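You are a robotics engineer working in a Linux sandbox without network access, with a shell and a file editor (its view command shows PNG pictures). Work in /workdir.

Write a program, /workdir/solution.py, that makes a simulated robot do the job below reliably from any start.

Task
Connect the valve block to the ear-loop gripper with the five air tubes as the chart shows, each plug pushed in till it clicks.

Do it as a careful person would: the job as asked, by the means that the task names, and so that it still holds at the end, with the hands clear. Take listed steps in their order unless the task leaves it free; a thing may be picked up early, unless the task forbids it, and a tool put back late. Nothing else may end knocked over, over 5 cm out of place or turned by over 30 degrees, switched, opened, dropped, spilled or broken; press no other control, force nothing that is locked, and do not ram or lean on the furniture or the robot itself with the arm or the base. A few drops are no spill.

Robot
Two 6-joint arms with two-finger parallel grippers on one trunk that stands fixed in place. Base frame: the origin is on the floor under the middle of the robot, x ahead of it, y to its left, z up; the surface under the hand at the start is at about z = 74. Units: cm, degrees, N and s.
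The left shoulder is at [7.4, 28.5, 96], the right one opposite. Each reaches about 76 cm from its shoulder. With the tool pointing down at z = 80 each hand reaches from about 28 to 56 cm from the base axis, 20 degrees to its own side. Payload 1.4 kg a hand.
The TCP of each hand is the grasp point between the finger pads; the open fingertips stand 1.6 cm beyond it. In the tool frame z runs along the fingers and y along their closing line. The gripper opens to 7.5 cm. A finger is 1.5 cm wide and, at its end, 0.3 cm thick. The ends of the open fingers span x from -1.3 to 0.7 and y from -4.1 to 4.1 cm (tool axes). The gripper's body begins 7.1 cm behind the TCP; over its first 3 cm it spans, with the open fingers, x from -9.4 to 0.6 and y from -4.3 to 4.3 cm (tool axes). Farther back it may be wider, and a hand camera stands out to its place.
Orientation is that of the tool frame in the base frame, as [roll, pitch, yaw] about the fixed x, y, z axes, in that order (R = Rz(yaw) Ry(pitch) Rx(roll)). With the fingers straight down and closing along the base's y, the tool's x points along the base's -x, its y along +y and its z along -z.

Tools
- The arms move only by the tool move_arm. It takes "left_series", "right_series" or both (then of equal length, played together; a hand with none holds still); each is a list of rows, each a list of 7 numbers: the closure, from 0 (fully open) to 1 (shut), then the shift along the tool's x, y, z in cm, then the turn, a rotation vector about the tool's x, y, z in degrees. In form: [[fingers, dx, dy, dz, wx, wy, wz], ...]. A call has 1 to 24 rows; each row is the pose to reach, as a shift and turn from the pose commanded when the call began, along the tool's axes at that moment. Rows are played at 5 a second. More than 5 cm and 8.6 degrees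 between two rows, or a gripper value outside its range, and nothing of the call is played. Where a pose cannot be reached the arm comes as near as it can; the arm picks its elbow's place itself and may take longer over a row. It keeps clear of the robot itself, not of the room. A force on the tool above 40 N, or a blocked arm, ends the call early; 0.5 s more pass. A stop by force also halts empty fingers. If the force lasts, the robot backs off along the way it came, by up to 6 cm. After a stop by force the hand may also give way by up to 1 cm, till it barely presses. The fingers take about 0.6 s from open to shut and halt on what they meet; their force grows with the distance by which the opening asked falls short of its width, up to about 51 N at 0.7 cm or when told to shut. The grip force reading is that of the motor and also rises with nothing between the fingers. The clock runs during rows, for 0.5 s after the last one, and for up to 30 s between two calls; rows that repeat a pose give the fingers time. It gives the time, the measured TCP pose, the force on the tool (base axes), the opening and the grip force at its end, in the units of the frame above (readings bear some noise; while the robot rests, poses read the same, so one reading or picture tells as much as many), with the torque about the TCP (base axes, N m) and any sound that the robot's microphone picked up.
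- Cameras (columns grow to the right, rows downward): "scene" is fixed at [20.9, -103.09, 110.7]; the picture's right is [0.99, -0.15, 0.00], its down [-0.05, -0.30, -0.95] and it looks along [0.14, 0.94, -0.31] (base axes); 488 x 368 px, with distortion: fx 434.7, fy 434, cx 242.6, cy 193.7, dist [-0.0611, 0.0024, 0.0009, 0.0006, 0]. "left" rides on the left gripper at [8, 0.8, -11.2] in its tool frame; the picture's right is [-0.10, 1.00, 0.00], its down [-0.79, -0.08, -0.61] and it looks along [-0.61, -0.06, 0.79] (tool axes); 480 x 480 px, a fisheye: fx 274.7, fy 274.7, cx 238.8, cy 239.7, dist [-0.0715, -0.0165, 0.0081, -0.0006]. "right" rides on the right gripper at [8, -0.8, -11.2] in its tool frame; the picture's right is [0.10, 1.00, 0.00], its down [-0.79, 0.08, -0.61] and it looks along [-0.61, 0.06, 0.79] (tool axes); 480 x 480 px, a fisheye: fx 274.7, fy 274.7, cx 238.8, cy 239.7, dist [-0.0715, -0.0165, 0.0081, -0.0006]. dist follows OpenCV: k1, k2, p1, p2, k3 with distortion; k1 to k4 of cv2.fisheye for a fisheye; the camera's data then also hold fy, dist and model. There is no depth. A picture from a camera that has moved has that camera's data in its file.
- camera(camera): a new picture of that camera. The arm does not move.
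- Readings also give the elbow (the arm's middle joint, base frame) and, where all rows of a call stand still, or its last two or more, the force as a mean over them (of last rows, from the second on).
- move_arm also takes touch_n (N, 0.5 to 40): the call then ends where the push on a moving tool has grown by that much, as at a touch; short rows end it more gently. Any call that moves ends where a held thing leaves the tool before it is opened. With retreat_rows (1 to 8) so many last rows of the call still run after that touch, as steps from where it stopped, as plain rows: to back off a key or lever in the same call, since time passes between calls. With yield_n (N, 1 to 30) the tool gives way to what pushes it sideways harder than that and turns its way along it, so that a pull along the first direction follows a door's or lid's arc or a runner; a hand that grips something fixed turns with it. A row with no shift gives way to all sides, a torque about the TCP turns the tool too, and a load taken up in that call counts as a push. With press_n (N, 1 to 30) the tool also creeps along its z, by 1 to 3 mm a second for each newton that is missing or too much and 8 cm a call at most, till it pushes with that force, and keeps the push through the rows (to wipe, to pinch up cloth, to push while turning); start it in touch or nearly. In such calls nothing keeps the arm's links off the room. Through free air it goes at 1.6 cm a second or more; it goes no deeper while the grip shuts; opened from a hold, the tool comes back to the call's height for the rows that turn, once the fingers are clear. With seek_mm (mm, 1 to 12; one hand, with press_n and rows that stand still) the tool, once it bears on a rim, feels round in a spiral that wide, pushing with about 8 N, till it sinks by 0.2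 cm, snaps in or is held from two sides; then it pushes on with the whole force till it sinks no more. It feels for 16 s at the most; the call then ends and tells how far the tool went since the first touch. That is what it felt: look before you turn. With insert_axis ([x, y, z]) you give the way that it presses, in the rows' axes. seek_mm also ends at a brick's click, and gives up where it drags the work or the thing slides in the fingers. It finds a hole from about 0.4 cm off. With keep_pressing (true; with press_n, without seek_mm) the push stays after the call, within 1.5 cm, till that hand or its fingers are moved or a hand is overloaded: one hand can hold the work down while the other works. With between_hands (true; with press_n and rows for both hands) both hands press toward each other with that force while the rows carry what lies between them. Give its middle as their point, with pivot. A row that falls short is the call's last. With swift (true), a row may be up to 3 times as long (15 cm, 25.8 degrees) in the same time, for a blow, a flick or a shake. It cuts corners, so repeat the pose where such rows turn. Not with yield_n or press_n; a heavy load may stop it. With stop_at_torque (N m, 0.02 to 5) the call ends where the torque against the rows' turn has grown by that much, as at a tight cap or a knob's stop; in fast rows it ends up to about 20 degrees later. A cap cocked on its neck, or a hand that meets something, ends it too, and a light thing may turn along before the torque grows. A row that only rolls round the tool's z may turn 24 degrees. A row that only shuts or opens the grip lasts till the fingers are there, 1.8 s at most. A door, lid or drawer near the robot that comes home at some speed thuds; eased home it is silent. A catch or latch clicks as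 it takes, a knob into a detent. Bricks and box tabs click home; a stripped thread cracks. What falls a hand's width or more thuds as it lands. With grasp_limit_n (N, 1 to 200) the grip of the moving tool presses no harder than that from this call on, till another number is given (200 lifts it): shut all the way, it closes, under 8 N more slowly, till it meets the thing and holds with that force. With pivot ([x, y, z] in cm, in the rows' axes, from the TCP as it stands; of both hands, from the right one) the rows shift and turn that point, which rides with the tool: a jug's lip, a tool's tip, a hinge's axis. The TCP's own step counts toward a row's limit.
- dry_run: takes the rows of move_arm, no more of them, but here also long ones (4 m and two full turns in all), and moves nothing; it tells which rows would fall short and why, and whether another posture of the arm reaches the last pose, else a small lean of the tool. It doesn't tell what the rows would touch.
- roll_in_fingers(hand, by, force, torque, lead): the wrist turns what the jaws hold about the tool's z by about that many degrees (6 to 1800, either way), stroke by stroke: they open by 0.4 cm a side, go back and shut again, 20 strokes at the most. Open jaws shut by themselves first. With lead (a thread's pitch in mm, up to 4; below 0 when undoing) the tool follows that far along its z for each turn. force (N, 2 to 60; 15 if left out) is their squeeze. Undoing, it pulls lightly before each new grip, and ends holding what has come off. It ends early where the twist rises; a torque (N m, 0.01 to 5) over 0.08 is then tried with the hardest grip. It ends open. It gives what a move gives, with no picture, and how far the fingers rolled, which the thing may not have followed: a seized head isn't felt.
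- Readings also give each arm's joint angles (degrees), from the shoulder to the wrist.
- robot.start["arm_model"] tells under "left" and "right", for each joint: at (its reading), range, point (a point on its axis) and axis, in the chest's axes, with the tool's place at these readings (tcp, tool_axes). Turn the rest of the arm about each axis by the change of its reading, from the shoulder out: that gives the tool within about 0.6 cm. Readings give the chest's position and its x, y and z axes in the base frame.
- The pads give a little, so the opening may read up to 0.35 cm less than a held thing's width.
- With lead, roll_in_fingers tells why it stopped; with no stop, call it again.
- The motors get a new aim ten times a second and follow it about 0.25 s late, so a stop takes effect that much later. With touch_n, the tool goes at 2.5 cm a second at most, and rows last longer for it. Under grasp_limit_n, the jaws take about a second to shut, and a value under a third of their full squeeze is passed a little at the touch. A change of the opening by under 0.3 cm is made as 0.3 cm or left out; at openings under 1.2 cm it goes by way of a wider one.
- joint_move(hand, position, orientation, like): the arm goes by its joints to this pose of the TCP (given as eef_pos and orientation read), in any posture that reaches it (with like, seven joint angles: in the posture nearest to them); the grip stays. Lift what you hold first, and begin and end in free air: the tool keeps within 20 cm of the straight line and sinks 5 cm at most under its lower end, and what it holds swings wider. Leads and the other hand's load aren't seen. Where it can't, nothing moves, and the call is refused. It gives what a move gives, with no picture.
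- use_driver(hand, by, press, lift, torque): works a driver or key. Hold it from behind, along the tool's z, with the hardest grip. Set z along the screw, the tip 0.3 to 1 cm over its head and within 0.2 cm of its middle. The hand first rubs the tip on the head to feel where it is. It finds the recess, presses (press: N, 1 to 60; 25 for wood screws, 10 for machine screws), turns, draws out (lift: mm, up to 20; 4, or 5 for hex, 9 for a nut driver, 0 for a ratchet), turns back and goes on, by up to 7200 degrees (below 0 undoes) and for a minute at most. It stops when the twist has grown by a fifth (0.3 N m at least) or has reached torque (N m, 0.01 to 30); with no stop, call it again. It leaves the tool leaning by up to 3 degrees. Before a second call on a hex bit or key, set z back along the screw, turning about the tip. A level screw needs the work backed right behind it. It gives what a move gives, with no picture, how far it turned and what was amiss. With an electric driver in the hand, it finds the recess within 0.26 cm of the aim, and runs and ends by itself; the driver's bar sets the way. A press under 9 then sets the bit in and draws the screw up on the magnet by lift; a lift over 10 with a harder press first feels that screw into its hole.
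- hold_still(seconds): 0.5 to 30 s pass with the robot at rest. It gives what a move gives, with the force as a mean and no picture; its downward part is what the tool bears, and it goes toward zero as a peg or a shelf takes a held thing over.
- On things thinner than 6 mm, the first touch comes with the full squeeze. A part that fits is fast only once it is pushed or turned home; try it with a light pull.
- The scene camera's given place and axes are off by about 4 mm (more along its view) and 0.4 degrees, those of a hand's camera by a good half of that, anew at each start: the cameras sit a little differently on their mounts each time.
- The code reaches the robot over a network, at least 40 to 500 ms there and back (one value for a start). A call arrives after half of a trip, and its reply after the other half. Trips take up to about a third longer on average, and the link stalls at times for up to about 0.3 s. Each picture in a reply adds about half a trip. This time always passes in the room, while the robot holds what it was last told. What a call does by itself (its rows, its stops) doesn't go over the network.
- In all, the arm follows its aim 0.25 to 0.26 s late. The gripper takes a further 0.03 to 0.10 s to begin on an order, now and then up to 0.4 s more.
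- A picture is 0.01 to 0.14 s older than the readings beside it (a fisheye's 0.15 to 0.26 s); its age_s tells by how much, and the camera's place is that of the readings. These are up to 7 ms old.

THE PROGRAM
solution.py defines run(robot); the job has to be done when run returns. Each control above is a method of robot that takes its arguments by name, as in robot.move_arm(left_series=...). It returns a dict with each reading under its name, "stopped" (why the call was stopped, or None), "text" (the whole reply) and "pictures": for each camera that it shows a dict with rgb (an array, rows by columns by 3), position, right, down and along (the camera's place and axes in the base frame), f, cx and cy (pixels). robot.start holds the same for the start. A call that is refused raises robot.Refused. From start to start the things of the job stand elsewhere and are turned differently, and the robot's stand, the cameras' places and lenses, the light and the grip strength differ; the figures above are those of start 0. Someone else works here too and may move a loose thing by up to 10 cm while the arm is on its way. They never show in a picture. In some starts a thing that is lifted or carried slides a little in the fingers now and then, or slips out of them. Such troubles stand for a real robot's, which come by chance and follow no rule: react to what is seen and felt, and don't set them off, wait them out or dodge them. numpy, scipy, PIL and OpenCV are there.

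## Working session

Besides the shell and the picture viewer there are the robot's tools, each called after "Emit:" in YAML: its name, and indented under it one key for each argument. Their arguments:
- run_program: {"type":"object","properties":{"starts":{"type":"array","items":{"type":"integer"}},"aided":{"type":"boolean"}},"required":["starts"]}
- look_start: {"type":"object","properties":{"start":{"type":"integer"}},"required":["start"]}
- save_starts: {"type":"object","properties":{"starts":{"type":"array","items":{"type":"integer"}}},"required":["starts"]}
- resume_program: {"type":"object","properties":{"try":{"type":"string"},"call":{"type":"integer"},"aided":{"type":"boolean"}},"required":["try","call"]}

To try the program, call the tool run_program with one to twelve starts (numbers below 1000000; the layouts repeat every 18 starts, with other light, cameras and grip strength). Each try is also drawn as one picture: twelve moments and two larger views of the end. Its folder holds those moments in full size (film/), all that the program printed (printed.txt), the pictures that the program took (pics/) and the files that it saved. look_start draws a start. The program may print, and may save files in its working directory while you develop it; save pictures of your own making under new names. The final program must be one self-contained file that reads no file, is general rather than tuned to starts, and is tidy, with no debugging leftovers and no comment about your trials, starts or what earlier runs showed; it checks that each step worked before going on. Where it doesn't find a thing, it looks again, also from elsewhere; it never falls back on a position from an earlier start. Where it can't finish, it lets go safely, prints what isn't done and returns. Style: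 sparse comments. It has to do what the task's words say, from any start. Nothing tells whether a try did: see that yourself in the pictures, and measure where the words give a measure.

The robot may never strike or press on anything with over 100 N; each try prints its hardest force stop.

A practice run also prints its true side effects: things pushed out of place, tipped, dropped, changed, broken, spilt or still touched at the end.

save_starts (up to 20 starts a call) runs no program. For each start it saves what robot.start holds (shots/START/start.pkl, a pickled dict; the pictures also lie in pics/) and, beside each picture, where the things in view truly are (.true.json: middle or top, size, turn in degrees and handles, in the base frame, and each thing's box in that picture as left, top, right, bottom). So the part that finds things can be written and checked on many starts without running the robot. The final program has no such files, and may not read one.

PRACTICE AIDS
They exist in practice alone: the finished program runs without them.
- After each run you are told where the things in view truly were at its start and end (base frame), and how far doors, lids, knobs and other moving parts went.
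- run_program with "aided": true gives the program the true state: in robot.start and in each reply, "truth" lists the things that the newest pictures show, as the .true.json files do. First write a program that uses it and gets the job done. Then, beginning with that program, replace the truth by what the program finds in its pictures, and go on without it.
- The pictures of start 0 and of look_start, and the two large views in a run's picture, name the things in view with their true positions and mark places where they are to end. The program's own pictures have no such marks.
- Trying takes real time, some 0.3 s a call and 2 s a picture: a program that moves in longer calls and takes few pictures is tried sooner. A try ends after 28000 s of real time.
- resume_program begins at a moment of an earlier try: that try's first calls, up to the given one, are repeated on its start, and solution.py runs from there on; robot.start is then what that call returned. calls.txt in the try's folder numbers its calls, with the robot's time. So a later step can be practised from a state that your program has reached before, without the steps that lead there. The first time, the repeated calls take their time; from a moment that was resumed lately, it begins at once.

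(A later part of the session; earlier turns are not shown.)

```bash
cd /workdir && sed -n 330,650p src/e_job.py; cat src/dbg.py ed.py lg.py pv.py res.py off.py build.py
```

```text
                raise Trouble(f"the fingers missed the {spot.colour} tube")
            for step in np.linspace(0, shift, int(np.linalg.norm(shift) / 3.2) + 2)[1:]:
                self.go(arm, pose.moved(1.8 * UP + step - unit(shift)), pose.moved(1.8 * UP + step))
                if np.linalg.norm(arm.tool().p - pose.p - 1.8 * UP - step) > 1.8:
                    raise Trouble(f"the {spot.colour} tube is taut")
            self.go(arm, pose.moved(0.6 * UP + shift))
        finally:
            self.grip(arm, NARROW)
        self.go(arm, self.hover(pose.moved(shift)))

    def make_room(self, plug, colour, place):
        """Move the tube that is in the way away from the plug, or else the plug's own tube away from it."""
        self.tidied[plug.colour] += 1
        moves = []
        for tube, sense, near in ((colour, 1, place), (plug.colour, -1, plug.p)):
            for spot in self.stretches(tube, near):
                across, distance = level(spot.heading + 90), np.linalg.norm(spot.p - near)
                shift = across * np.copysign(4 + 0.2 * distance, sense * (place - plug.p) @ across)
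                moves.append((distance + 5 * ((sense < 0) == self.tidied[plug.colour] % 2), spot, shift))
        return self.drag([move[1:] for move in sorted(moves, key=lambda move: move[0]) if move[0] < 22])

    def pull_out(self, colour, arm, plug):
        """Pull a plug that is hidden or out of reach towards the middle of the table, by its tube."""
        middle = (STAND + 5 + arm.block.pose.p[0] - FRONT) / 2
        near = plug.p if plug else np.array([middle, arm.block.pose.p[1] + 12 * arm.sign, TABLE])
        moves = [(spot, np.array([np.clip(1.5 * (middle - spot.p[0]), -9, 9), 0 if plug else 5 * arm.sign, 0]))
                 for spot in self.stretches(colour, near)]
        if not self.drag([(spot, shift) for spot, shift in moves if np.linalg.norm(shift) > 4]):
            self.missed.clear()
            raise Trouble(f"no hand gets at the {colour} plug for the {arm.block.kind} block")

    # ---- laying down

    def free_spot(self, arm, plug, carrier, grasp):
        """A bare place nearby from which this arm can take the plug to its port."""
        step = 0.25
        grid = plane(np.array([34., -10., TABLE + 0.3]), [1, 0, 0], [0, 1, 0], 22, 52, step)
        bare, nearest = np.zeros(grid.shape[:2], np.uint8), np.full(grid.shape[:2], np.inf)
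        for view in self.views:
            distance = np.linalg.norm(grid - view.camera.p, axis=2)
            use = (view.sample(view.open_part(self.boxes()), grid) > 0.9) & (distance < nearest)
            bare[use], nearest[use] = view.sample(view.tints()[-1], grid)[use] < 0.8, distance[use]
        room = cv2.distanceTransform(bare, cv2.DIST_L2, 5) * step
        room = cv2.erode(room, np.ones((1, 17), np.uint8))
        inwards = np.maximum(0, (plug.p[1] - grid[..., 1]) * arm.sign)
        cost = np.linalg.norm(grid - plug.p, axis=2) + inwards + 12 * np.maximum(0, 3.5 - room) + 100 * (room < 2)
        for other in self.arms:
            if (plug.colour, other.side) in self.seated:
                port = other.block.pose.at(other.block.port_of(plug.colour))
                cost += 10 * np.maximum(0, np.linalg.norm(grid - port, axis=2) - 44)
        places, cost = grid[::6, ::6].reshape(-1, 3), cost[::6, ::6].ravel()
        # A bent tube turns its plug back to where it pointed, so that heading should be in reach there too.
        for headings, count in (([plug.heading], 60), ([], 300)):
            for k in np.argsort(cost)[:count]:
                spot, *sprung = (Plug(plug.colour, np.r_[places[k, :2], LYING], heading, 1, None)
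                                 for heading in [90 * arm.sign] + headings)
                if self.feasible(arm, spot, Grasp(0, TILT, 0), 2.5) and self.feasible(carrier, spot, grasp) \
                        and all(self.port_grasp(arm, other, 1.5) for other in sprung):
                    return spot
        return None

    def lay_down(self, arm, anywhere=True):
        """Lay the held plug on a free spot, for this arm to take, or else back where it was."""
        carrier, plug, grasp = self.holding
        grasp = grasp._replace(swing=180 * round(grasp.swing / 180))
        spot = anywhere and self.free_spot(arm, plug, carrier, grasp)
        pose = self.grasp_pose(spot, grasp) if spot else self.grasp_pose(plug, self.holding[2])
        print("   lay", pose.p, bool(spot))  #D
        self.travel({carrier: self.hover(pose)})
        self.play({carrier: carrier.lead([carrier.need(pose.moved(UP * h)) for h in (1.3, 0)])}, 0.5)
        self.release(carrier)
        self.go(carrier, pose.moved(1.5 * UP), self.hover(pose))

    # ---- plugging in

    def stem_tip(self, view, colour, otherwise):
        """Where the held plug's stem ends, in the tool frame."""
        shift = view.front_shift(colour, view.tool.at(HELD), view.tool.R @ AXIS, view.tool.R[:, 1], 0.6)
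        print("   held", shift, round(float(DBG.front), 2))  #D
        if shift is not None and not -0.4 < shift[0] < 0.6:
            raise Trouble(f"the {colour} plug sits badly in the fingers")
        return otherwise if shift is None else HELD + AXIS * (shift[0] + STEM_TIP)

    def enter(self, arm, port, stem, tilt, expected):
        """Feel for the port's mouth with the stem's tip. How deep the plug sits in the fingers does not show."""
        way = arm.run_up(port.pose(stem, [0, 0, 0], tilt), 2.4 * UP)
        trail, lead = arm.trail(way), 0.1
        places = np.arange(-1.2, 1.25, 0.05)
        odds = 1 / (1 + ((places - expected) / 0.2) ** 2)
        for _ in range(10):
            place = places[np.convolve(odds, np.hanning(11), "same").argmax()]
            self.play({arm: arm.glide(port.pose(stem, [place - lead, 0, 0.8], tilt), way, trail)}, 0.7)
            self.check_grip()
            if port.measure(stem)[2] < 0.15:
                trail = trail - way / 3
                continue
            trail = arm.aim - arm.q
            aims = arm.glide(port.pose(stem, [place - lead, 0, -0.35], tilt), way, trail)
            self.play({arm: aims + [aims[-1] + arm.pressing(force) for force in (0, 1.5, 3, 5, 7)]}, 0.7)
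            print("   aim", round(place, 2), round(lead, 2))  #D
            tip = port.measure(stem)
            if tip[2] < -0.3:
                return tip
            # A tip that misses slides a little way on; one that has sunk a little is on the mouth's chamfer.
            near = np.exp(-(np.hypot(places - tip[0] + 0.1, tip[1]) / 0.35) ** 4)
            odds *= 0.4 + near if tip[2] < -0.11 else 1.05 - near
            lead = np.clip(lead + 0.5 * (tip[0] - 0.15 - place), -0.3, 0.5)
            self.play({arm: [aims[-1]]}, 0.7)
        raise Trouble(f"the {port.colour} plug does not find its port")

    @property
    def clicked(self):
        return self.link.clicks > 0

    def push(self, arm, pose):
        """Press harder and harder till the plug clicks, and then pull lightly."""
        home, limit = arm.need(pose) + arm.sag, arm.strongest_push()
        aims = [home]
        with suppress(Stop):
            for force in [*range(15, limit - 1, 5), limit]:
                self.play({arm: aims + [home + arm.pressing(force)]}, 0.5, 2)
                aims = []
                print("   push", force, "of", limit, arm.tool().p - arm.tool(home).p)  #D
                if self.clicked:
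                    break
        self.play({arm: [home - arm.pressing(2.5 * self.clicked)]}, 0.8, 1)

    def seat(self, arm, port, stem, tilts, enough):
        """Push the plug home, or at least so deep, and return its depth. One that is askew jams till it is tilted back."""
        for tilt in tilts:
            pose = port.pose(port.point(-0.45 * UP), -UP * (0.45 + STEM + port.offset(stem)[2]), tilt)
            if arm.reach(pose) is not None:
                print("   seat", tilt)  #D
                self.push(arm, pose)
                if port.measure(stem)[2] < -enough or self.clicked:
                    break
        return -port.offset(stem)[2]

    def regrip(self, arm, port, depth):
        """Take a plug that stands in its port higher up and more steeply, which gives more force.

        Returns the tool's tilt and the stem's tip in the tool frame.
        """
        edge, holding = np.array([0.1, 0, 1.6]), self.holding
        for tilt in (60, 52, 44, TILT):
            grip = UP * (STEM - depth + 0.85 + 0.6 * np.cos(np.radians(tilt)))
            if all(arm.reach(port.pose(edge, grip + UP * z, tilt), 3) is not None for z in (-0.6, 5)):
                break
        print("   regrip", tilt, depth)  #D
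        self.release(arm)
        self.go(arm, port.pose(edge, grip + UP, tilt))
        way = arm.run_up(port.pose(edge, grip, tilt), 2.0 * UP)
        trail = arm.trail(way)
        port.measure(edge)
        for _ in range(3):
            self.play({arm: arm.glide(port.pose(edge, grip, tilt), way, trail)}, 0.7)
            trail = arm.aim - arm.q
            if np.abs(port.measure(edge) - grip).max() < 0.3:
                break
        self.holding = holding
        self.grip(arm, 0)
        self.check_grip()
        port.measure(edge)
        return tilt, port.point(-depth * UP)

    def withdraw(self, arm):
        """Lift the hand, with more and more force as long as something holds it back."""
        low = arm.tool()
        raised = next((q for q in (arm.reach(low.moved(UP * h)) for h in (3.5, 2.5, 2)) if q is not None), arm.q)
        with suppress(Stop):
            for force in (0, 4, 8, 12, 16):
                self.play({arm: [raised + arm.sag - arm.pressing(force)]}, 0.5, 1)
                print("   pull", force, arm.tool().p - low.p)  #D
                if arm.tool().p[2] > low.p[2] + 1.6:
                    break
        self.play({arm: [raised + arm.sag]}, 0.5, 1)

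    def sweep(self, arm, port, stem, tilt, side):
        """Rake a tube that lies at the port off the block's top, with the held plug's stem."""
        self.withdraw(arm)
        self.link.clicks = 0
        port.measure(stem)
        way = ([0.9, 0.6, 2.5], [1.0, 0.6, -0.1], [-2, 0.7, -0.1], [-4.5, 1.5, -0.1], [-6, 2.5, -1.2], [-6, 2.5, 4], [-1, 0, 4])
        self.follow({arm: [arm.need(port.pose(stem, np.multiply(p, [1, side, 1]), tilt)) for p in way]}, 0.3)
        port.measure(stem)

    def finish(self, arm, port, depth, side=1):
        """Push home a plug that stands this deep in its port. One that stays high has a tube under it."""
        tilt, stem = self.regrip(arm, port, depth)
        for sweep in (1, -1, None):
            depth = self.seat(arm, port, stem, tilt + side * np.array([0, 5, -5, 10, -10]), 1.12)
            if self.clicked and (depth > STEM - 0.05 or not sweep):
                return
            if not sweep or depth < 0.9:
                raise Trouble(f"the {port.colour} plug does not go home")
            self.sweep(arm, port, stem, tilt, sweep * arm.sign)
            self.enter(arm, port, stem, tilt, 0)

    def insert(self, arm, colour, expected):
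        port, stem = Port(arm, colour), self.stem_tip(arm.look(), colour, HELD + AXIS * STEM_TIP)
        self.travel({arm: port.pose(stem, [-1, 0, 5])})
        self.check_grip()
        port.measure(stem)
        stem = self.stem_tip(port.view, colour, stem)
        misfit = self.enter(arm, port, stem, TILT, expected + np.median(arm.misfits))[0] - expected
        side = 1 if misfit < np.median(arm.misfits) else -1
        print("   misfit", round(misfit, 2), "expected", round(expected, 2), "usual", np.median(arm.misfits).round(2))  #D
        arm.misfits.append(misfit)
        depth = self.seat(arm, port, stem, TILT + side * np.array([0, 7, -7]), 0.82)
        if not self.clicked and depth < 0.65:
            raise Trouble(f"the {colour} plug jams in its port")
        if not self.clicked or depth < STEM - 0.15:
            self.finish(arm, port, depth, side)
        self.leave(arm, port)

    def leave(self, arm, port):
        self.seated.add((port.colour, arm.side))
        self.link.clicks = 0
        self.release(arm)
        self.go(arm, *(arm.tool().moved(port.frame.R @ way) for way in ([-2.5, 0, 1], [-6, 0, 8])))

    # ---- the whole job

    def connect(self, colour, arm):
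        """Plug in this end of the tube, or take a step that makes that possible."""
        plug = self.find(colour, arm)
        DBG.task(self, arm, plug, colour)  #D
        if plug is None and (colour, arm.side) in self.begun and not self.seen_empty(colour, arm):
            return self.take_up(colour, arm)
        other = self.arms[arm is self.arms[0]]
        for carrier, plan in ((arm, self.port_grasp), (arm, self.any_grasp), (other, self.any_grasp)) if plug else ():
            grasp = self.approach(carrier, plug, plan)
            if grasp:
                obstacle = self.obstacle(plug, grasp, NARROW)
                if obstacle and self.tidied[colour] < 4 and self.make_room(plug, *obstacle):
                    return
                self.tidied[colour] = 0
                expected = self.pick(carrier, plug, grasp, plan == self.port_grasp)
                if plan != self.port_grasp:
                    return self.lay_down(arm)
                self.begun.add((colour, arm.side))
                return self.insert(arm, colour, expected)
        self.pull_out(colour, arm, plug)

    def seen_empty(self, colour, arm):
        return any(arm.block.is_empty(view, colour) for view in self.views[self.arms.index(arm)::2])

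    def take_up(self, colour, arm):
        """Go on with a plug that was left standing in its port."""
        self.begun.discard((colour, arm.side))
        port = Port(arm, colour)
        self.travel({arm: port.pose(HELD, [-4, 0, 6], 52)})
        port.measure(HELD)
        self.holding = arm, Plug(colour, port.frame.at([-12, port.place[1], LYING - BLOCK_TOP]), 90 * arm.sign, 1, None), Grasp(0, TILT, 0)
        self.finish(arm, port, 1.1)
        self.leave(arm, port)

    def recover(self, arm):
        """Back off from where a step failed, and put down what is still held."""
        for a in self.arms:
            if a.tool().p[2] < BLOCK_TOP + 6:
                with suppress(Trouble):
                    self.withdraw(a)
        for anywhere in (True, False):
            if self.holding and self.holding[0].width > 0.1:
                with suppress(Trouble):
                    self.lay_down(arm, anywhere)
        if self.holding:
            with suppress(Trouble):
                self.release(self.holding[0])

    def check(self):
        """With the hands clear, look whether a plug has come out again."""
        self.travel({arm: self.perch(arm) for arm in self.arms})
        self.views = [arm.look() for arm in self.arms]
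        self.seated -= {(colour, arm.side) for arm in self.arms for colour in COLOURS if self.seen_empty(colour, arm)}

    def attempt(self, colour, arm):
        self.link.clicks = 0
        try:
            self.connect(colour, arm)
        except Trouble as trouble:
            print("Trying again:", trouble)
            self.recover(arm)
        if self.link.clicks < 0:
            before = len(self.seated)
            self.check()
            if len(self.seated) == before:
                self.seated -= {(colour, other.side) for other in self.arms}

    def work(self):
        self.prepare()
        for patience in (9, 14, 18):
            while pair := next((pair for pair in self.missing() if self.rounds[pair] < patience), None):
                self.rounds[pair] += 1
                if sum(self.rounds.values()) > DBG.rounds: return  #D
                self.attempt(*pair)
            self.check()
            if not self.missing():
                break


def run(robot):
    job = Job(robot)
    DBG.begin(job)  #D
    try:
        job.work()
    except Trouble as trouble:
        print("Stopped:", trouble)
    finally:  #D
        DBG.end(job)  #D
    for colour, arm in job.missing():
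        print(f"Not done: the {colour} tube at the {arm.block.kind} block")
import pickle, time, builtins
np.set_printoptions(precision=2, suppress=True, linewidth=200)
class Debug:
    rounds=28; watch=None; front=0; pick_tilt=0; tilts=[]
    def __init__(s): s.calls=0; s.things=[]; s.t=0; s.log=[]; s.lines=[]; s.job=None; s.t0=time.time(); s.pic=None
    def begin(s,job): s.job=job
    def say(s,*a):
        s.lines.append(f"[{s.calls}] "+" ".join(str(x) for x in a))
        if str(a[0]).startswith(("Trying","Stopped","SUM")): builtins.print(f"[{s.calls}]",*a)
    def picture(s,arm,reply):
        s.calls+=1; s.things=reply.get('truth') or s.things
        s.log.append(('pic',s.calls,arm.side,arm.q.copy(),arm.offset.copy(),arm.width,(arm.mount.p.copy(),arm.mount.R),arm.finger_shift,reply.get('truth')))
    def move(s,reply):
        s.calls+=1; s.t=reply['t']; s.last=reply
        extra=[l for l in reply['text'].splitlines() if not l.startswith(('left','right','chest','t:','stops so far'))]
        if extra or reply['stopped']: s.say('   !!',reply['stopped'],extra)
        s.log.append(('move',s.calls,reply['text']))
    def lag(s,arm,q):
        s.log.append(('lag',s.calls,arm.side,q,arm.q.copy(),arm.aim.copy()))
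        e=arm.tool().p-arm.tool(q).p
        if np.linalg.norm(e)>0.8: s.say('   miss',arm.side,e,arm.aim-arm.q)
    def truth(s,colour,p):
        T=[t for t in s.things if t['name']==colour+' plug']
        if not T: return ''
        t=min(T,key=lambda t:np.linalg.norm(np.array(t['centre'])-p)); return f"true {t['centre']} {t['yaw']} {t['tilt']}"
    def survey(s,loose): s.say('survey',' '.join(f"{p.colour[:3]}({p.p[0]:.0f} {p.p[1]:.0f} {p.heading:.0f})" for p in sorted(loose,key=lambda p:(p.colour,-p.p[1]))))
    def plug(s,arm,plug,near):
        s.say('   see',[(p.p[:2].round(2).tolist(),int(p.heading),round(float(p.score),2),(np.array([AXIS,[0,1,0]])@(p.view.tool.local(p.p)-HELD)).round(2).tolist()) for p in near],s.truth(plug.colour,plug.p))
    def port(s,port,view,point):
        tip=port.frame.local(view.tool.at(point))-port.place
        sh=view.front_shift(port.colour,view.tool.at(HELD),view.tool.R@AXIS,view.tool.R[:,1])
        s.say('   tip',tip,'held',sh,round(float(s.front),2),'w',port.arm.width,'m',int(port.arm.block.quality[0]),s.truth(port.colour,view.tool.p))
    def task(s,job,arm,plug,colour):
        s.pick_tilt=s.tilts.pop(0) if s.tilts else 0
        s.say(f'== {colour} {arm.side} at',plug and plug.p[:2],plug and plug.heading,s.pick_tilt or '',f't={s.t} real={time.time()-s.t0:.0f}'); s.state(job); s.flush()
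    def state(s,job):
        d={'seated':set(job.seated),'arms':[{k:v for k,v in a.__dict__.items() if k in('offset','sag','closure','aim','finger_shift','misfits','zero','limits','points','axes')}|{'home':(a.home.p,a.home.R),'mount':(a.mount.p,a.mount.R),'block':a.block.pose and (a.block.pose.p,a.block.pose.R)} for a in job.arms]}
        s.log.append(('state',s.calls,pickle.dumps(d)))
    def flush(s):
        open('log.txt','w').write('\n'.join(s.lines)+'\n'); pickle.dump(s.log,open('log.pkl','wb'))
    def end(s,job):
        s.say(f'SUM seated {len(job.seated)} t={s.t} real={time.time()-s.t0:.0f}'); s.flush()
DBG=Debug(); print=DBG.say
def sub(path,old,new,count=1):
    s=open(path).read(); assert s.count(old)>=1,(path,old[:60]); assert count!=1 or s.count(old)==1,('multi',old[:60]); open(path,'w').write(s.replace(old,new))
def between(path,a,b,new):
    s=open(path).read(); i=s.index(a); j=s.index(b,i+len(a)) if b else len(s); open(path,'w').write(s[:i]+new+s[j:])
A,B,C,D,E_=[f'/workdir/src/{n}.py' for n in ('a_base','b_view','c_block','d_arm','e_job')]
import sys,re
run=sys.argv[1]; a=int(sys.argv[2]) if len(sys.argv)>2 else 0; b=int(sys.argv[3]) if len(sys.argv)>3 else 9999; pat=sys.argv[4] if len(sys.argv)>4 else '.'
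for l in open(f'/workdir/runs/{run}/log.txt'):
    m=re.match(r'\[(\d+)\]',l)
    if m and a<=int(m[1])<=b and re.search(pat,l) and "None ['stops so far" not in l: print(re.sub(r' +',' ',l.rstrip()).replace('[ ','[').replace(' ]',']')[:170])
# usage: pv.py cols scale [crop=x0,y0,x1,y1] run:call,call ...
import sys,pickle,glob,cv2,numpy as np,os
from mont import mont
def files(run):
    L=[e for e in pickle.load(open(f'/workdir/runs/{run}/log.pkl','rb')) if e[0]=='pic']
    F=[f for f in sorted(glob.glob(f'/workdir/runs/{run}/pics/*.png'),key=lambda f:int(os.path.basename(f).split('_')[0])) if not os.path.basename(f).startswith('000')]
    return list(zip(L,F[-len(L):] if len(F)>len(L) and 'res' in sys.argv else F))
if __name__=='__main__':
    cols,scale=int(sys.argv[1]),float(sys.argv[2]); crop=None; ims=[]
    for a in sys.argv[3:]:
        if a.startswith('crop='): crop=[int(v) for v in a[5:].split(',')]; continue
        if a=='res': continue
        run,calls=a.split(':'); P=files(run)
        for c in calls.split(','):
            e,f=min(P,key=lambda p:abs(p[0][1]-int(c))); im=cv2.imread(f)
            if crop: im=im[crop[1]:crop[3],crop[0]:crop[2]]
            im=cv2.resize(im,None,fx=scale,fy=scale,interpolation=cv2.INTER_CUBIC); cv2.putText(im,f'{run[4:]}:{e[1]}',(3,12),0,0.45,(0,255,255),1); ims.append(im)
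    mont(ims,'/workdir/v/a.png',cols)
# usage: res.py RUN CALL [extra.py]  -> solution.py that restores the job's state of that call
import sys,pickle,base64,subprocess
run,call=sys.argv[1],int(sys.argv[2])
L=pickle.load(open(f'/workdir/runs/{run}/log.pkl','rb'))
S=[e for e in L if e[0]=='state' and e[1]<=call][-1]; print('state of call',S[1])
qs={}
for e in L:
    if e[0]=='move' and e[1]<=call: txt=e[2]
code=f'''
def restore(robot):
    d=pickle.loads(base64.b64decode({base64.b64encode(S[2])!r}))
    job=Job.__new__(Job); job.link=Link(robot); job.arms=[]
    for side,kind,s in zip(("left","right"),("valve","gripper"),d["arms"]):
        a=Arm.__new__(Arm); a.link,a.side,a.block,a.sign=job.link,side,Block(kind),1 if side=="left" else -1
        for k,v in s.items():
            if k not in ("home","mount","block"): setattr(a,k,v)
        a.home,a.mount,a.block.pose=Pose(*s["home"]),Pose(*s["mount"]),Pose(*s["block"]); a.sightings=[]; a.misfits=s.get("misfits",[0.0])
        r={{}}
        for l in {txt!r}.splitlines():
            if l.startswith(side+"_") and ": " in l:
                k,v=l.split(": ",1)
                try: r[k]=eval(v)
                except Exception: pass
        a.note(r); job.arms.append(a)
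    arms=job.arms
    job.reset(); job.arms=arms; job.seated=d["seated"]; DBG.calls={call}
    job.prepare=lambda:None
    return job
def run(robot):
    job=restore(robot); DBG.begin(job)
    try: body(job)
    except Trouble as t: print("Stopped:",t)
    finally: DBG.end(job)
def body(job): job.work()
'''
open('/workdir/_res.py','w').write(code)
subprocess.run(['python3','/workdir/build.py','_res.py']+sys.argv[3:],cwd='/workdir')
import pickle,json,glob,os,cv2,numpy as np
from solution import *
from builtins import print
from pv import files
def job_of(run,call=9999):
    s=int(run.split('start')[1])
    class R: start=pickle.load(open(f'/workdir/shots/{s%18}/start.pkl','rb'))
    J=Job(R); L=pickle.load(open(f'/workdir/runs/{run}/log.pkl','rb'))
    S=[e for e in L if e[0]=='state']; S=([e for e in S if e[1]<=call] or S[:1])[-1]; d=pickle.loads(S[2]); J.seated=d['seated']
    for a,s in zip(J.arms,d['arms']):
        for k,v in s.items():
            if k not in ('home','mount','block'): setattr(a,k,v)
        a.home,a.mount,a.block.pose=Pose(*s['home']),Pose(*s['mount']),Pose(*s['block'])
    return J
def view_of(J,e,f):
    arm=J.arms[e[2]=='right']; arm.q,arm.offset,arm.width=e[3],e[4],e[5]; arm.mount=Pose(*e[6]); arm.finger_shift=e[7]
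    d=json.load(open(f[:-3]+'json')); d['rgb']=cv2.imread(f)[...,::-1]
    return arm,arm.view(d)
def get(run,call):
    J=job_of(run,call); e,f=min(files(run),key=lambda p:abs(p[0][1]-call)); return (J,)+view_of(J,e,f)+(e[8],)
import sys,pickle,base64,textwrap,numpy as np,cv2
M=pickle.load(open('/workdir/blk2.pkl','rb')); L='# The blocks\' lettering (top labels, front labels, title) as small grey PNG pictures.\nLETTERING = {\n'
for k in ('valve','gripper'):
    P,T=M[k][:2]
    def norm(t): lo,hi=np.percentile(t,[1,99]); return np.round(np.clip((t-lo)/(hi-lo),0,1)*7).astype(np.uint8)*36
    rows=[np.hstack([norm(t) for t in ts]) for ts in (T[1:15:3],T[2:15:3],T[15:])]
    w=max(r.shape[1] for r in rows); S=np.vstack([np.pad(r,((0,0),(0,w-r.shape[1])),mode='edge') for r in rows])
    import io; from PIL import Image
    im=Image.fromarray(S//36,'P'); im.putpalette([v*36 for v in range(8) for _ in range(3)]); f=io.BytesIO(); im.save(f,'PNG',optimize=True,bits=4)
    b=base64.b64encode(f.getvalue()).decode()
    L+=f'    "{k}":\n'+'\n'.join(f'        "{l}"' for l in textwrap.wrap(b,108))+',\n'
L+='}\n'
parts=[open(f'/workdir/src/{n}.py').read() for n in ('a_base','b_view','c_block','d_arm','e_job')]
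final='final' in sys.argv
src='\n\n'.join(parts[:1]+([] if final else [open('/workdir/src/dbg.py').read()])+parts[1:]+[L])
if final: src=''.join(l for l in src.splitlines(True) if not l.rstrip().endswith('#D'))
for a in sys.argv[1:]:
    if a.endswith('.py'): src+='\n\n'+open(a).read()
open('/workdir/solution.py','w').write(src); print(len(src),len(L))
```

View /workdir/v/a.png

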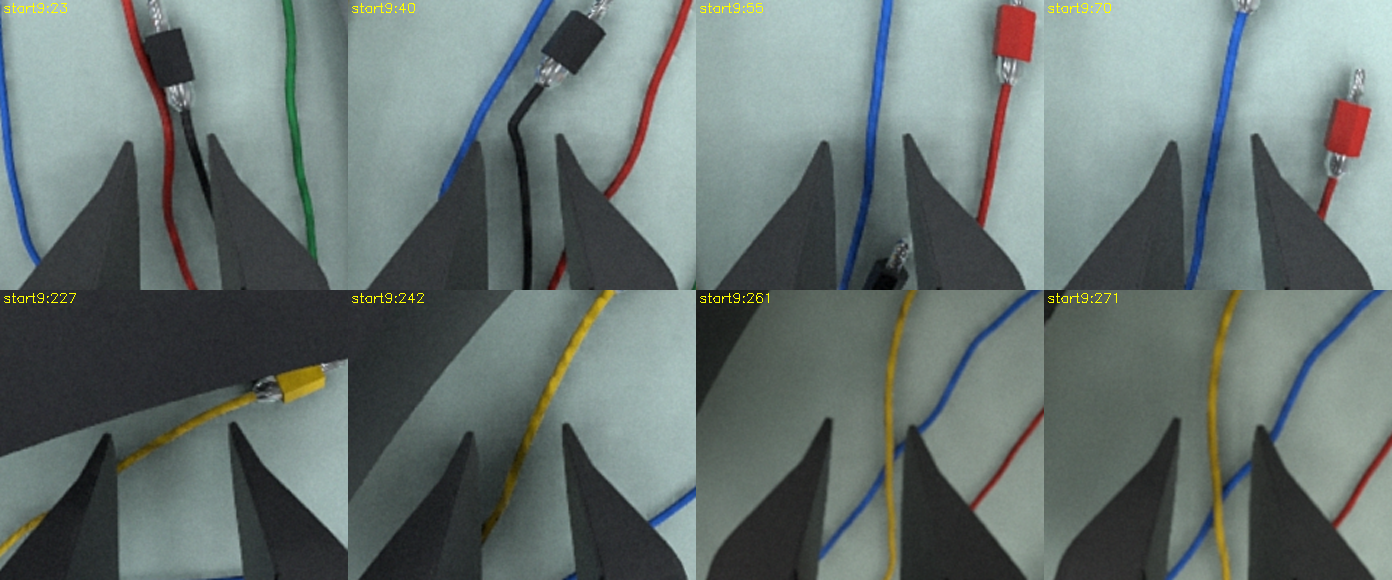

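```bash
cd /workdir && python3 lg.py 018_start9 0 140
```

```text
[2] left offsets [0. 0.86 0.44 1.65 -2.1 0.33] block [43.22 -0.7 -1.17] res [0. 0. 0.41 0.04 0.32 0.] []
[3] right offsets [-0. 0. -0. -1.01 0.28 -0.02] block [44.73 -26.34 1.7] res [0. 0. 0.05 0.01 0.05 0.] []
[5] left offsets [0. 0.8 0.84 1.77 -1.76 0.86] block [42.98 -0.54 -0.23] res [1.14 0.56 1.75 0.64 0.59 0.75] []
[6] right offsets [-0. 0.02 0.12 -1.21 0.62 1.2] block [44.74 -26.5 0.27] res [0.29 0.05 0.67 0.39 0.6 0.37] []
[8] left offsets [0. 0.75 1.15 1.35 -1.96 0.53] block [43.02 -0.51 -0.56] res [1.59 0.84 1.4 0.42 0.64 0.78] []
[9] right offsets [-0. -0.04 0.21 -1.21 0.28 0.96] block [44.7 -26.48 0.61] res [0.24 0.71 0.61 0.72 0.67 0.31] []
[11] left edge [15. 15.73 79.5] 150.875 60.60026
[11] left edge [15.3 29.73 79.5] 156.9271 61.708332
[11] left mount [0.08 0.04 0.23]
[11] left offsets [-0.68 1.79 -0.32 0.13 -2.15 -1.04] block [44.08 -0.83 -1.21] res [1.39 1.89 2.74 0.61 2.45 1.28] [-3.89 -0.25]
[12] right edge [16.2 -35. 79.5] 112.83073 45.54557
[12] right edge [16.1 -21. 79.5] 118.55729 49.576824
[12] right mount [-0.25 -0.01 0.13]
[12] right offsets [-0.03 0.55 -0.18 -1.94 0.45 1.33] block [45.36 -26.5 0.21] res [0.16 0.72 1.28 0.91 0.97 0.26] [-0.46 -0.39]
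[15] survey bla(34 6 88) bla(34 -50 270) blu(29 24 82) blu(24 -32 264) gre(40 19 82) gre(37 -37 266) red(33 18 86) red(33 -38 272) yel(19 16 90) yel(21 -41 272)
[15] == black left at [33.71 6.38] 88.0 t=12.2 real=20
[17] see [([32.98, 4.91], 86, 1.0, [1.31, -0.47])] true [33.9, 6.8, 74.7] 0.0 90
[17] foreign 2.7 red 59
[17] drag red [31.92 0.84] 77 [-4.76 1.11] left (0, 18, 0)
[21] glide 1.5 [0. 0.05] 0.78 err [0.34 -0.07] -1.22 true [32.8, 18.8, 74.7] -1.0 90
[23] glide -0.3 [0. 0.1] 0.78 err [-0.13 0.09] 0.24 true [32.8, 18.8, 74.7] -1.0 90
[24] pinched 0 0.13 [0.2 0.08 -0.33]
[32] survey bla(28 8 70) bla(34 -48 268) blu(29 24 82) blu(24 -32 264) gre(39 19 84) gre(37 -37 268) red(33 18 82) red(33 -39 270) yel(19 16 90) yel(21 -41 272)
[32] == black left at [28.45 7.78] 70.0 t=36.2 real=55
[34] see [([27.56, 6.02], 68, 1.0, [1.01, -0.18])] true [28.6, 8.0, 74.8] -18.0 90
[34] foreign 2.7 blue 184
[34] drag black [28.42 1.62] 110 [4.62 1.65] left (0, 18, 0)
[38] glide 1.5 [0. 0.15] 0.87 err [0.33 0.22] -1.3 true [28.6, 8.0, 74.8] -18.0 90
[40] glide -0.3 [0. 0.05] 0.79 err [-0.28 0.] 0.53 true [28.6, 8.0, 74.8] -18.0 90
[41] pinched 1 0.0 [-0.02 0.26 -0.56]
[42] Trying again: the fingers missed the black tube
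[43] pull 0 [-0.1 0.31 2.69]
[47] survey bla(28 8 70) bla(34 -48 270) blu(29 24 82) blu(24 -32 262) gre(39 19 84) gre(37 -37 268) red(33 18 82) red(33 -39 272) yel(19 16 90) yel(21 -41 272)
[47] == black left at [28.33 7.67] 70.0 t=57.8 real=77
[49] see [([27.57, 6.02], 68, 1.0, [1.28, -0.3])] true [28.6, 8.0, 74.8] -19.0 90
[49] foreign 2.7 blue 168
[49] drag blue [27.66 11.35] 80 [-4.97 0.84] left (15, 18, 0)
[53] glide 1.5 [0. 0.3] 0.8 err [0.3 0.26] -1.36 true [28.5, 24.6, 74.7] -6.0 90
[55] glide -0.3 [0. 0.05] 0.8 err [-0.08 0.01] 0.36 true [28.5, 24.6, 74.7] -6.0 90
[56] pinched 3 0.0 [-0.07 0.23 -0.45]
[57] Trying again: the fingers missed the blue tube
[58] pull 0 [-0.07 0.24 3.21]
[62] survey bla(28 8 72) bla(34 -48 268) blu(29 24 82) blu(24 -32 262) gre(39 19 84) gre(37 -37 266) red(33 18 82) red(33 -39 270) yel(19 16 90) yel(21 -41 272)
[62] == black left at [28.25 7.81] 72.0 t=79.4 real=96
[64] see [([27.5, 6.01], 68, 1.0, [1.04, -0.22])] true [28.6, 8.0, 74.8] -19.0 90
[64] foreign 2.7 blue 172
[64] drag blue [28.05 15.06] 84 [-5.76 0.61] left (15, 18, 0)
[68] glide 1.5 [0. 0.25] 0.9 err [0.15 -0.02] -1.26 true [28.5, 24.6, 74.7] -6.0 90
[70] glide -0.3 [0. 0.1] 0.91 err [0.04 0.23] 0.17 true [28.5, 24.6, 74.7] -6.0 90
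[71] pinched 3 0.0 [0.26 -0.07 -0.23]
[72] Trying again: the fingers missed the blue tube
[73] pull 0 [-0.19 0.23 3.24]
[77] survey bla(28 8 70) bla(34 -48 268) blu(29 24 80) blu(24 -32 262) gre(39 19 84) gre(37 -37 266) red(33 18 80) red(33 -39 270) yel(19 16 88) yel(21 -41 270)
[77] == black left at [28.44 7.76] 70.0 t=101.3 real=115
[79] see [([27.58, 6.05], 66, 1.0, [1.18, -0.2])] true [28.6, 8.0, 74.8] -19.0 90
[79] foreign 2.7 blue 179
[79] foreign 3.7 blue 179
[81] glide 1.5 [0.01 0.2] 0.92 err [-0.25 -0.06] -1.43 true [28.6, 8.0, 74.8] -19.0 90
[83] glide -0.5 [-0.01 0.05] 0.92 err [-0.07 0.1] 0.41 true [28.6, 8.0, 74.8] -19.0 90
[84] width 1.26 [0.11 0.14 -0.49] (9, 35.0, 0)
[86] held [0.06 -0.05] 0.95
[88] tip [-1.01 0.27 4.48] held [0.05 -0.05] 0.9 w 1.24 m 17 true [43.9, -7.7, 84.6] 55.0 1
[88] held [0.05 -0.05] 0.9
[90] tip [0.81 -0.11 1.32] held [0.03 -0.05] 0.85 w 1.24 m 16 true [45.6, -8.0, 81.4] 56.0 2
[91] aim 0.5 0.1
[92] tip [0.55 -0.05 -0.02] held [-0.04 0.02] 0.72 w 1.24 m 16 true [45.4, -8.0, 80.1] 57.0 1
[95] tip [0.26 -0.16 0.07] held [0.93 0.9] 0.67 w 1.24 m 16 true [45.1, -8.1, 80.2] 56.0 1
[97] tip [0.77 0.15 1.25] held [0.02 -0.04] 0.84 w 1.24 m 16 true [45.6, -7.8, 81.4] 56.0 2
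[98] aim 0.85 0.05
[99] tip [0.88 -0.2 -0.01] held [-0.03 0.08] 0.69 w 1.24 m 16 true [45.7, -8.1, 80.1] 57.0 1
[102] tip [-0.25 -0.19 0.45] held [-0.02 -0.06] 0.74 w 1.24 m 16 true [44.6, -8.1, 80.6] 56.0 1
[103] aim 0.05 -0.01
[104] tip [0.24 -0.23 -0.03] held [0.93 0.9] 0.68 w 1.24 m 16 true [45.0, -8.1, 80.1] 57.0 1
[107] tip [0.56 -0.15 0.37] held [0. -0.05] 0.82 w 1.24 m 16 true [45.4, -8.1, 80.5] 56.0 1
[108] aim 1.05 0.01
[109] tip [1.19 -0.18 -0.01] held [0. 0.1] 0.77 w 1.24 m 15 true [46.0, -8.1, 80.1] 57.0 1
[112] tip [-0.41 -0.12 0.4] held [-0.03 -0.08] 0.73 w 1.24 m 16 true [44.4, -8.0, 80.5] 56.0 1
[113] aim -0.2 0.01
[114] tip [-0.31 0.04 -0.88] held [0.18 0.01] 0.71 w 1.24 m 16 true [44.5, -7.9, 79.2] 57.0 0
[114] misfit -0.81 expected 0.5 usual 0.0
[114] seat 35.0
[115] !! None ['heard: snap']
[115] push 15 of 23 [-0.36 -0.18 -0.44]
[117] tip [-0.3 0.03 -1.43] held [0.08 0.] 0.83 w 1.24 m 16 true [44.5, -7.9, 78.7] 57.0 0
[122] survey bla(34 -50 268) blu(29 24 80) blu(24 -33 262) gre(39 19 84) gre(37 -37 266) red(33 18 82) red(33 -39 270) yel(19 16 88) yel(21 -41 272)
[122] == green left at [39.46 19.06] 84.0 t=172.1 real=243
[124] see [([38.57, 18.3], 84, 1.0, [1.7, -0.1])] true [39.1, 20.0, 74.7] -3.0 90
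[124] foreign 2.7 blue 0
[124] foreign 3.7 blue 0
[126] glide 1.5 [0.03 0.18] 0.86 err [-0.27 0.05] -1.36 true [39.1, 20.0, 74.7] -3.0 90
[128] glide -0.5 [-0.01 0.03] 0.87 err [0.06 -0.01] 0.45 true [39.1, 20.0, 74.7] -3.0 90
[129] width 1.23 [0.13 -0.04 -0.18] (-17, 35.0, 0)
[131] held [0.2 -0.1] 0.93
[133] tip [-0.91 0.29 4.55] held [0.83 0.9] 0.63 w 1.22 m 18 true [44.2, -3.5, 84.7] 50.0 2
[133] held [0.83 0.9] 0.63
[133] Trying again: the green plug sits badly in the fingers
[133] lay [37.5 25.61 75.86] True
[140] survey bla(34 -50 268) blu(29 24 82) blu(24 -33 262) gre(38 27 98) gre(38 -30 268) red(33 18 82) red(33 -39 270) yel(19 16 90) yel(21 -41 272)
[140] == green left at [38.48 26.72] 98.0 t=204.1 real=301
```

```bash
cd /workdir && for r in runs/01[5-8]*; do grep -h -E "pinched|drag " $r/log.txt | sed "s|^|$(basename $r) |" | cut -c1-150; done
```

```text
015_start12 [14]    drag blue [24.4  17.53] 90 [4.76 0.02] left (0, 18, 0)
015_start12 [18]    pinched 3 0.2 [-0.31  0.41 -0.28]
015_start12 [229]    drag red [ 36.74 -24.37] -159 [-1.58  4.18] right (-15, -18, 0)
015_start12 [233]    pinched 0 0.15 [ 0.33 -0.18 -0.09]
015_start12 [241]    drag red [ 36.26 -20.54] -164 [-1.3   4.61] right (0, -18, 0)
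015_start12 [245]    pinched 0 0.26 [-0.05  0.16  0.12]
015_start12 [253]    drag red [ 31.89 -10.54] 140 [-3.47 -4.17] right (0, 0, 0)
015_start12 [257]    pinched 2 0.2 [ 0.01 -0.04 -0.08]
015_start12 [411]    drag black [ 34.4  -14.37] 75 [-4.35  1.2 ] right (15, 18, 0)
015_start12 [416]    pinched 3 1.45 [-0.28  0.08 -0.13]
015_start12 [424]    drag black [ 34.35 -14.22] 76 [-4.43  1.14] right (15, 18, 0)
015_start12 [429]    pinched 2 1.45 [ 0.09 -0.21 -0.14]
015_start12 [437]    drag black [ 34.65 -13.97] 83 [-4.54  0.59] right (0, 18, 0)
015_start12 [448]    drag black [ 34.55 -14.32] 82 [-4.47  0.61] right (0, 18, 0)
015_start12 [525]    drag green [ 30.82 -19.57] 104 [4.68 1.2 ] right (0, -18, 0)
015_start12 [529]    pinched 3 0.24 [-0.01 -0.3  -0.09]
015_start12 [537]    drag black [ 31.52 -10.21] 54 [-4.26  3.11] right (180, 18, 0)
015_start12 [541]    pinched 1 0.27 [-0.35 -0.18 -0.14]
015_start16 [14]    drag blue [25.04 11.5 ] 98 [-4.9  -0.71] left (15, 18, 12)
015_start16 [18]    pinched 3 0.25 [-0.55  0.54 -0.39]
015_start16 [248]    drag red [ 37.   -17.85] 103 [-8.21 -5.  ] right (0, -18, 0)
015_start16 [252]    pinched 1 0.21 [-0.11 -0.03 -0.2 ]
015_start16 [270]    drag red [ 35.6  -20.26] 178 [-6.11 -5.  ] right (0, 0, 12)
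015_start16 [274]    pinched 2 0.17 [-0.23 -0.2  -0.37]
015_start16 [294]    drag red [ 36.89 -19.75] -169 [-8.05 -5.  ] right (45, -18, 0)
015_start16 [298]    pinched 0 0.0 [ 0.28 -0.42  0.02]
015_start16 [316]    drag red [ 35.3  -20.07] -170 [-5.66 -5.  ] right (0, 0, 12)
015_start16 [320]    pinched 5 0.17 [-0.39 -0.07 -0.46]
015_start9 [14]    drag red [30.42  1.11] 76 [-4.84  1.19] left (0, 18, 0)
015_start9 [18]    pinched 1 0.0 [0.34 0.05 0.19]
015_start9 [26]    drag red [31.71 10.69] 96 [-4.95 -0.5 ] left (0, 18, 0)
015_start9 [30]    pinched 3 0.24 [ 0.13  0.21 -0.29]
015_start9 [83]    drag yellow [17.52  6.32] 93 [9. 0.] left (135, 35.0, -24)
015_start9 [87]    pinched 4 0.0 [-0.28  0.19 -0.3 ]
015_start9 [93]    drag yellow [17.64  6.35] 93 [9. 0.] left (135, 35.0, -24)
015_start9 [97]    pinched 4 0.0 [-0.26  0.17 -0.21]
015_start9 [103]    drag yellow [17.56  6.8 ] 95 [9. 0.] left (135, 35.0, -24)
015_start9 [107]    pinched 4 0.0 [-0.39  0.16 -0.25]
015_start9 [113]    drag yellow [17.64  6.42] 93 [9. 0.] left (135, 35.0, -24)
015_start9 [117]    pinched 4 0.0 [-0.6   0.13 -0.16]
015_start9 [123]    drag yellow [17.56  6.88] 95 [9. 0.] left (135, 35.0, -24)
015_start9 [127]    pinched 3 0.0 [-0.45 -0.1  -0.33]
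015_start9 [133]    drag yellow [17.55  7.07] 95 [9. 0.] left (135, 35.0, -24)
015_start9 [137]    pinched 3 0.0 [-0.38 -0.21 -0.36]
015_start9 [143]    drag yellow [ 19.5  -12.86] 96 [9. 0.] right (30, 35.0, 0)
015_start9 [147]    pinched 2 0.2 [-0.84  0.59  0.63]
015_start9 [153]    drag yellow [18.18  8.87] 109 [9. 0.] left (135, 35.0, -24)
015_start9 [157]    pinched 4 0.0 [-0.5  -0.43 -0.39]
015_start9 [163]    drag yellow [18.13  9.49] 111 [9. 0.] left (45, 18, 12)
015_start9 [167]    pinched 3 0.0 [-0.27 -0.15 -0.27]
015_start9 [175]    drag blue [22.62 19.89] 68 [-4.39  1.75] left (150, 35.0, 0)
015_start9 [179]    pinched 2 1.38 [-0.69 -0.22 -0.08]
015_start9 [187]    drag blue [22.7  19.71] 63 [-4.21  2.14] left (150, 35.0, 0)
015_start9 [191]    pinched 2 0.0 [-0.8  -0.32  0.52]
015_start9 [199]    drag blue [22.43 20.17] 79 [-4.7   0.87] left (135, 35.0, 0)
015_start9 [203]    pinched 2 0.0 [-0.88 -0.23  0.91]
015_start9 [309]    drag green [ 36.17 -37.48] 53 [ 4.17 -3.19] right (0, 18, 0)
015_start9 [314]    pinched 1 0.16 [ 0.08 -0.1  -0.15]
015_start9 [345]    drag yellow [ 23.45 -29.34] 76 [-4.53  1.09] right (150, 35.0, 0)
015_start9 [349]    pinched 2 0.0 [-0.83 -0.51  0.5 ]
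015_start9 [357]    drag blue [ 24.95 -30.04] 59 [ 4.15 -2.48] right (15, 0, 0)
015_start9 [367]    drag yellow [ 22.94 -29.43] 75 [-4.65  1.24] right (135, 35.0, 0)
015_start9 [371]    pinched 2 0.04 [-0.94 -0.5   0.52]
018_start11 [78]    drag blue [25.01 18.15] 89 [ 4.83 -0.07] left (0, 18, 0)
018_start11 [85]    pinched 2 0.23 [ 0.    0.14 -0.36]
018_start11 [95]    drag blue [29.16 16.82] 87 [ 5.03 -0.27] left (0, 18, 0)
018_start11 [102]    pinched 3 0.23 [ 0.03  0.18 -0.35]
018_start11 [168]    drag yellow [19.46 -3.79] 92 [9. 0.] right (45, 35.0, 0)
018_start11 [175]    pinched 3 0.2 [-0.06  0.32  0.14]
018_start11 [186]    drag yellow [18.8 20.5] 102 [9. 0.] left (45, 35.0, 0)
018_start11 [193]    pinched 3 0.2 [-0.26  0.19 -0.51]
018_start11 [204]    drag yellow [25.11 22.11] 147 [-2.74 -4.14] left (0, 18, 0)
018_start11 [211]    pinched 3 0.25 [-0.1   0.07 -0.24]
018_start12 [17]    drag blue [24.32  9.2 ] 83 [ 4.99 -0.65] left (0, 18, 0)
018_start12 [24]    pinched 1 0.19 [ 0.36 -0.07  0.02]
018_start12 [37]    drag black [34.04  5.48] 112 [-5.62 -2.29] left (0, 18, 0)
018_start12 [44]    pinched 2 0.27 [-0.23  0.27 -0.31]
018_start12 [54]    drag green [27.45  8.19] 95 [4.76 0.39] left (0, 18, 0)
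018_start12 [61]    pinched 0 0.29 [ 0.05  0.05 -0.12]
018_start12 [71]    drag black [32.4   5.45] 102 [5.48 1.13] left (0, -18, 0)
018_start12 [78]    pinched 2 0.26 [ 0.27 -0.2  -0.12]
018_start12 [202]    drag blue [28.16 15.36] 108 [-5.19 -1.65] left (0, 18, 0)
018_start12 [209]    pinched 2 0.27 [-0.27  0.14 -0.25]
018_start12 [282]    drag blue [ 29.94 -18.48] 60 [-4.36  2.48] right (180, 18, 0)
018_start12 [289]    pinched 1 0.24 [-0.12 -0.31 -0.38]
018_start12 [370]    drag black [ 37.41 -37.18] 87 [-5.19  0.27] right (0, 18, 0)
018_start12 [378]    pinched 2 0.0 [ 0.01  0.14 -0.32]
018_start12 [409]    drag yellow [ 19.34 -21.32] -135 [9. 0.] right (-45, 18, 0)
018_start12 [420]    drag yellow [ 22.34 -18.56] -136 [9. 0.] right (0, 18, 0)
018_start12 [427]    pinched 3 0.24 [-0.15 -0.15 -0.36]
018_start16 [17]    drag black [27.8  -5.34] 83 [ 6.4  -0.78] right (180, 18, 0)
018_start9 [17]    drag red [31.92  0.84] 77 [-4.76  1.11] left (0, 18, 0)
018_start9 [24]    pinched 0 0.13 [ 0.2   0.08 -0.33]
018_start9 [34]    drag black [28.42  1.62] 110 [4.62 1.65] left (0, 18, 0)
018_start9 [41]    pinched 1 0.0 [-0.02  0.26 -0.56]
018_start9 [49]    drag blue [27.66 11.35] 80 [-4.97  0.84] left (15, 18, 0)
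018_start9 [56]    pinched 3 0.0 [-0.07  0.23 -0.45]
018_start9 [64]    drag blue [28.05 15.06] 84 [-5.76  0.61] left (15, 18, 0)
018_start9 [71]    pinched 3 0.0 [ 0.26 -0.07 -0.23]
018_start9 [205]    drag yellow [ 20.45 -12.56] 99 [9. 0.] right (45, 18, 0)
018_start9 [212]    pinched 3 0.23 [ 0.01  0.19 -0.2 ]
018_start9 [223]    drag yellow [19.99  6.38] 107 [9. 0.] left (60, 18, 0)
018_start9 [236]    drag yellow [20.74  3.26] 103 [9. 0.] left (30, 18, 0)
018_start9 [243]    pinched 3 0.0 [-0.03  0.31 -0.45]
018_start9 [251]    drag yellow [21.49 -0.24] 106 [9. 0.] right (15, 18, 0)
018_start9 [259]    drag yellow [22.89 -3.44] 120 [9. 0.] right (0, 18, 0)
018_start9 [286]    drag yellow [25.13 -5.58] 126 [9. 0.] right (-15, 0, 0)
018_start9 [514]    drag yellow [ 26.03 -28.17] 64 [-4.58  2.25] right (180, 18, 0)
018_start9 [521]    pinched 3 0.23 [-0.19 -0.11 -0.48]
```

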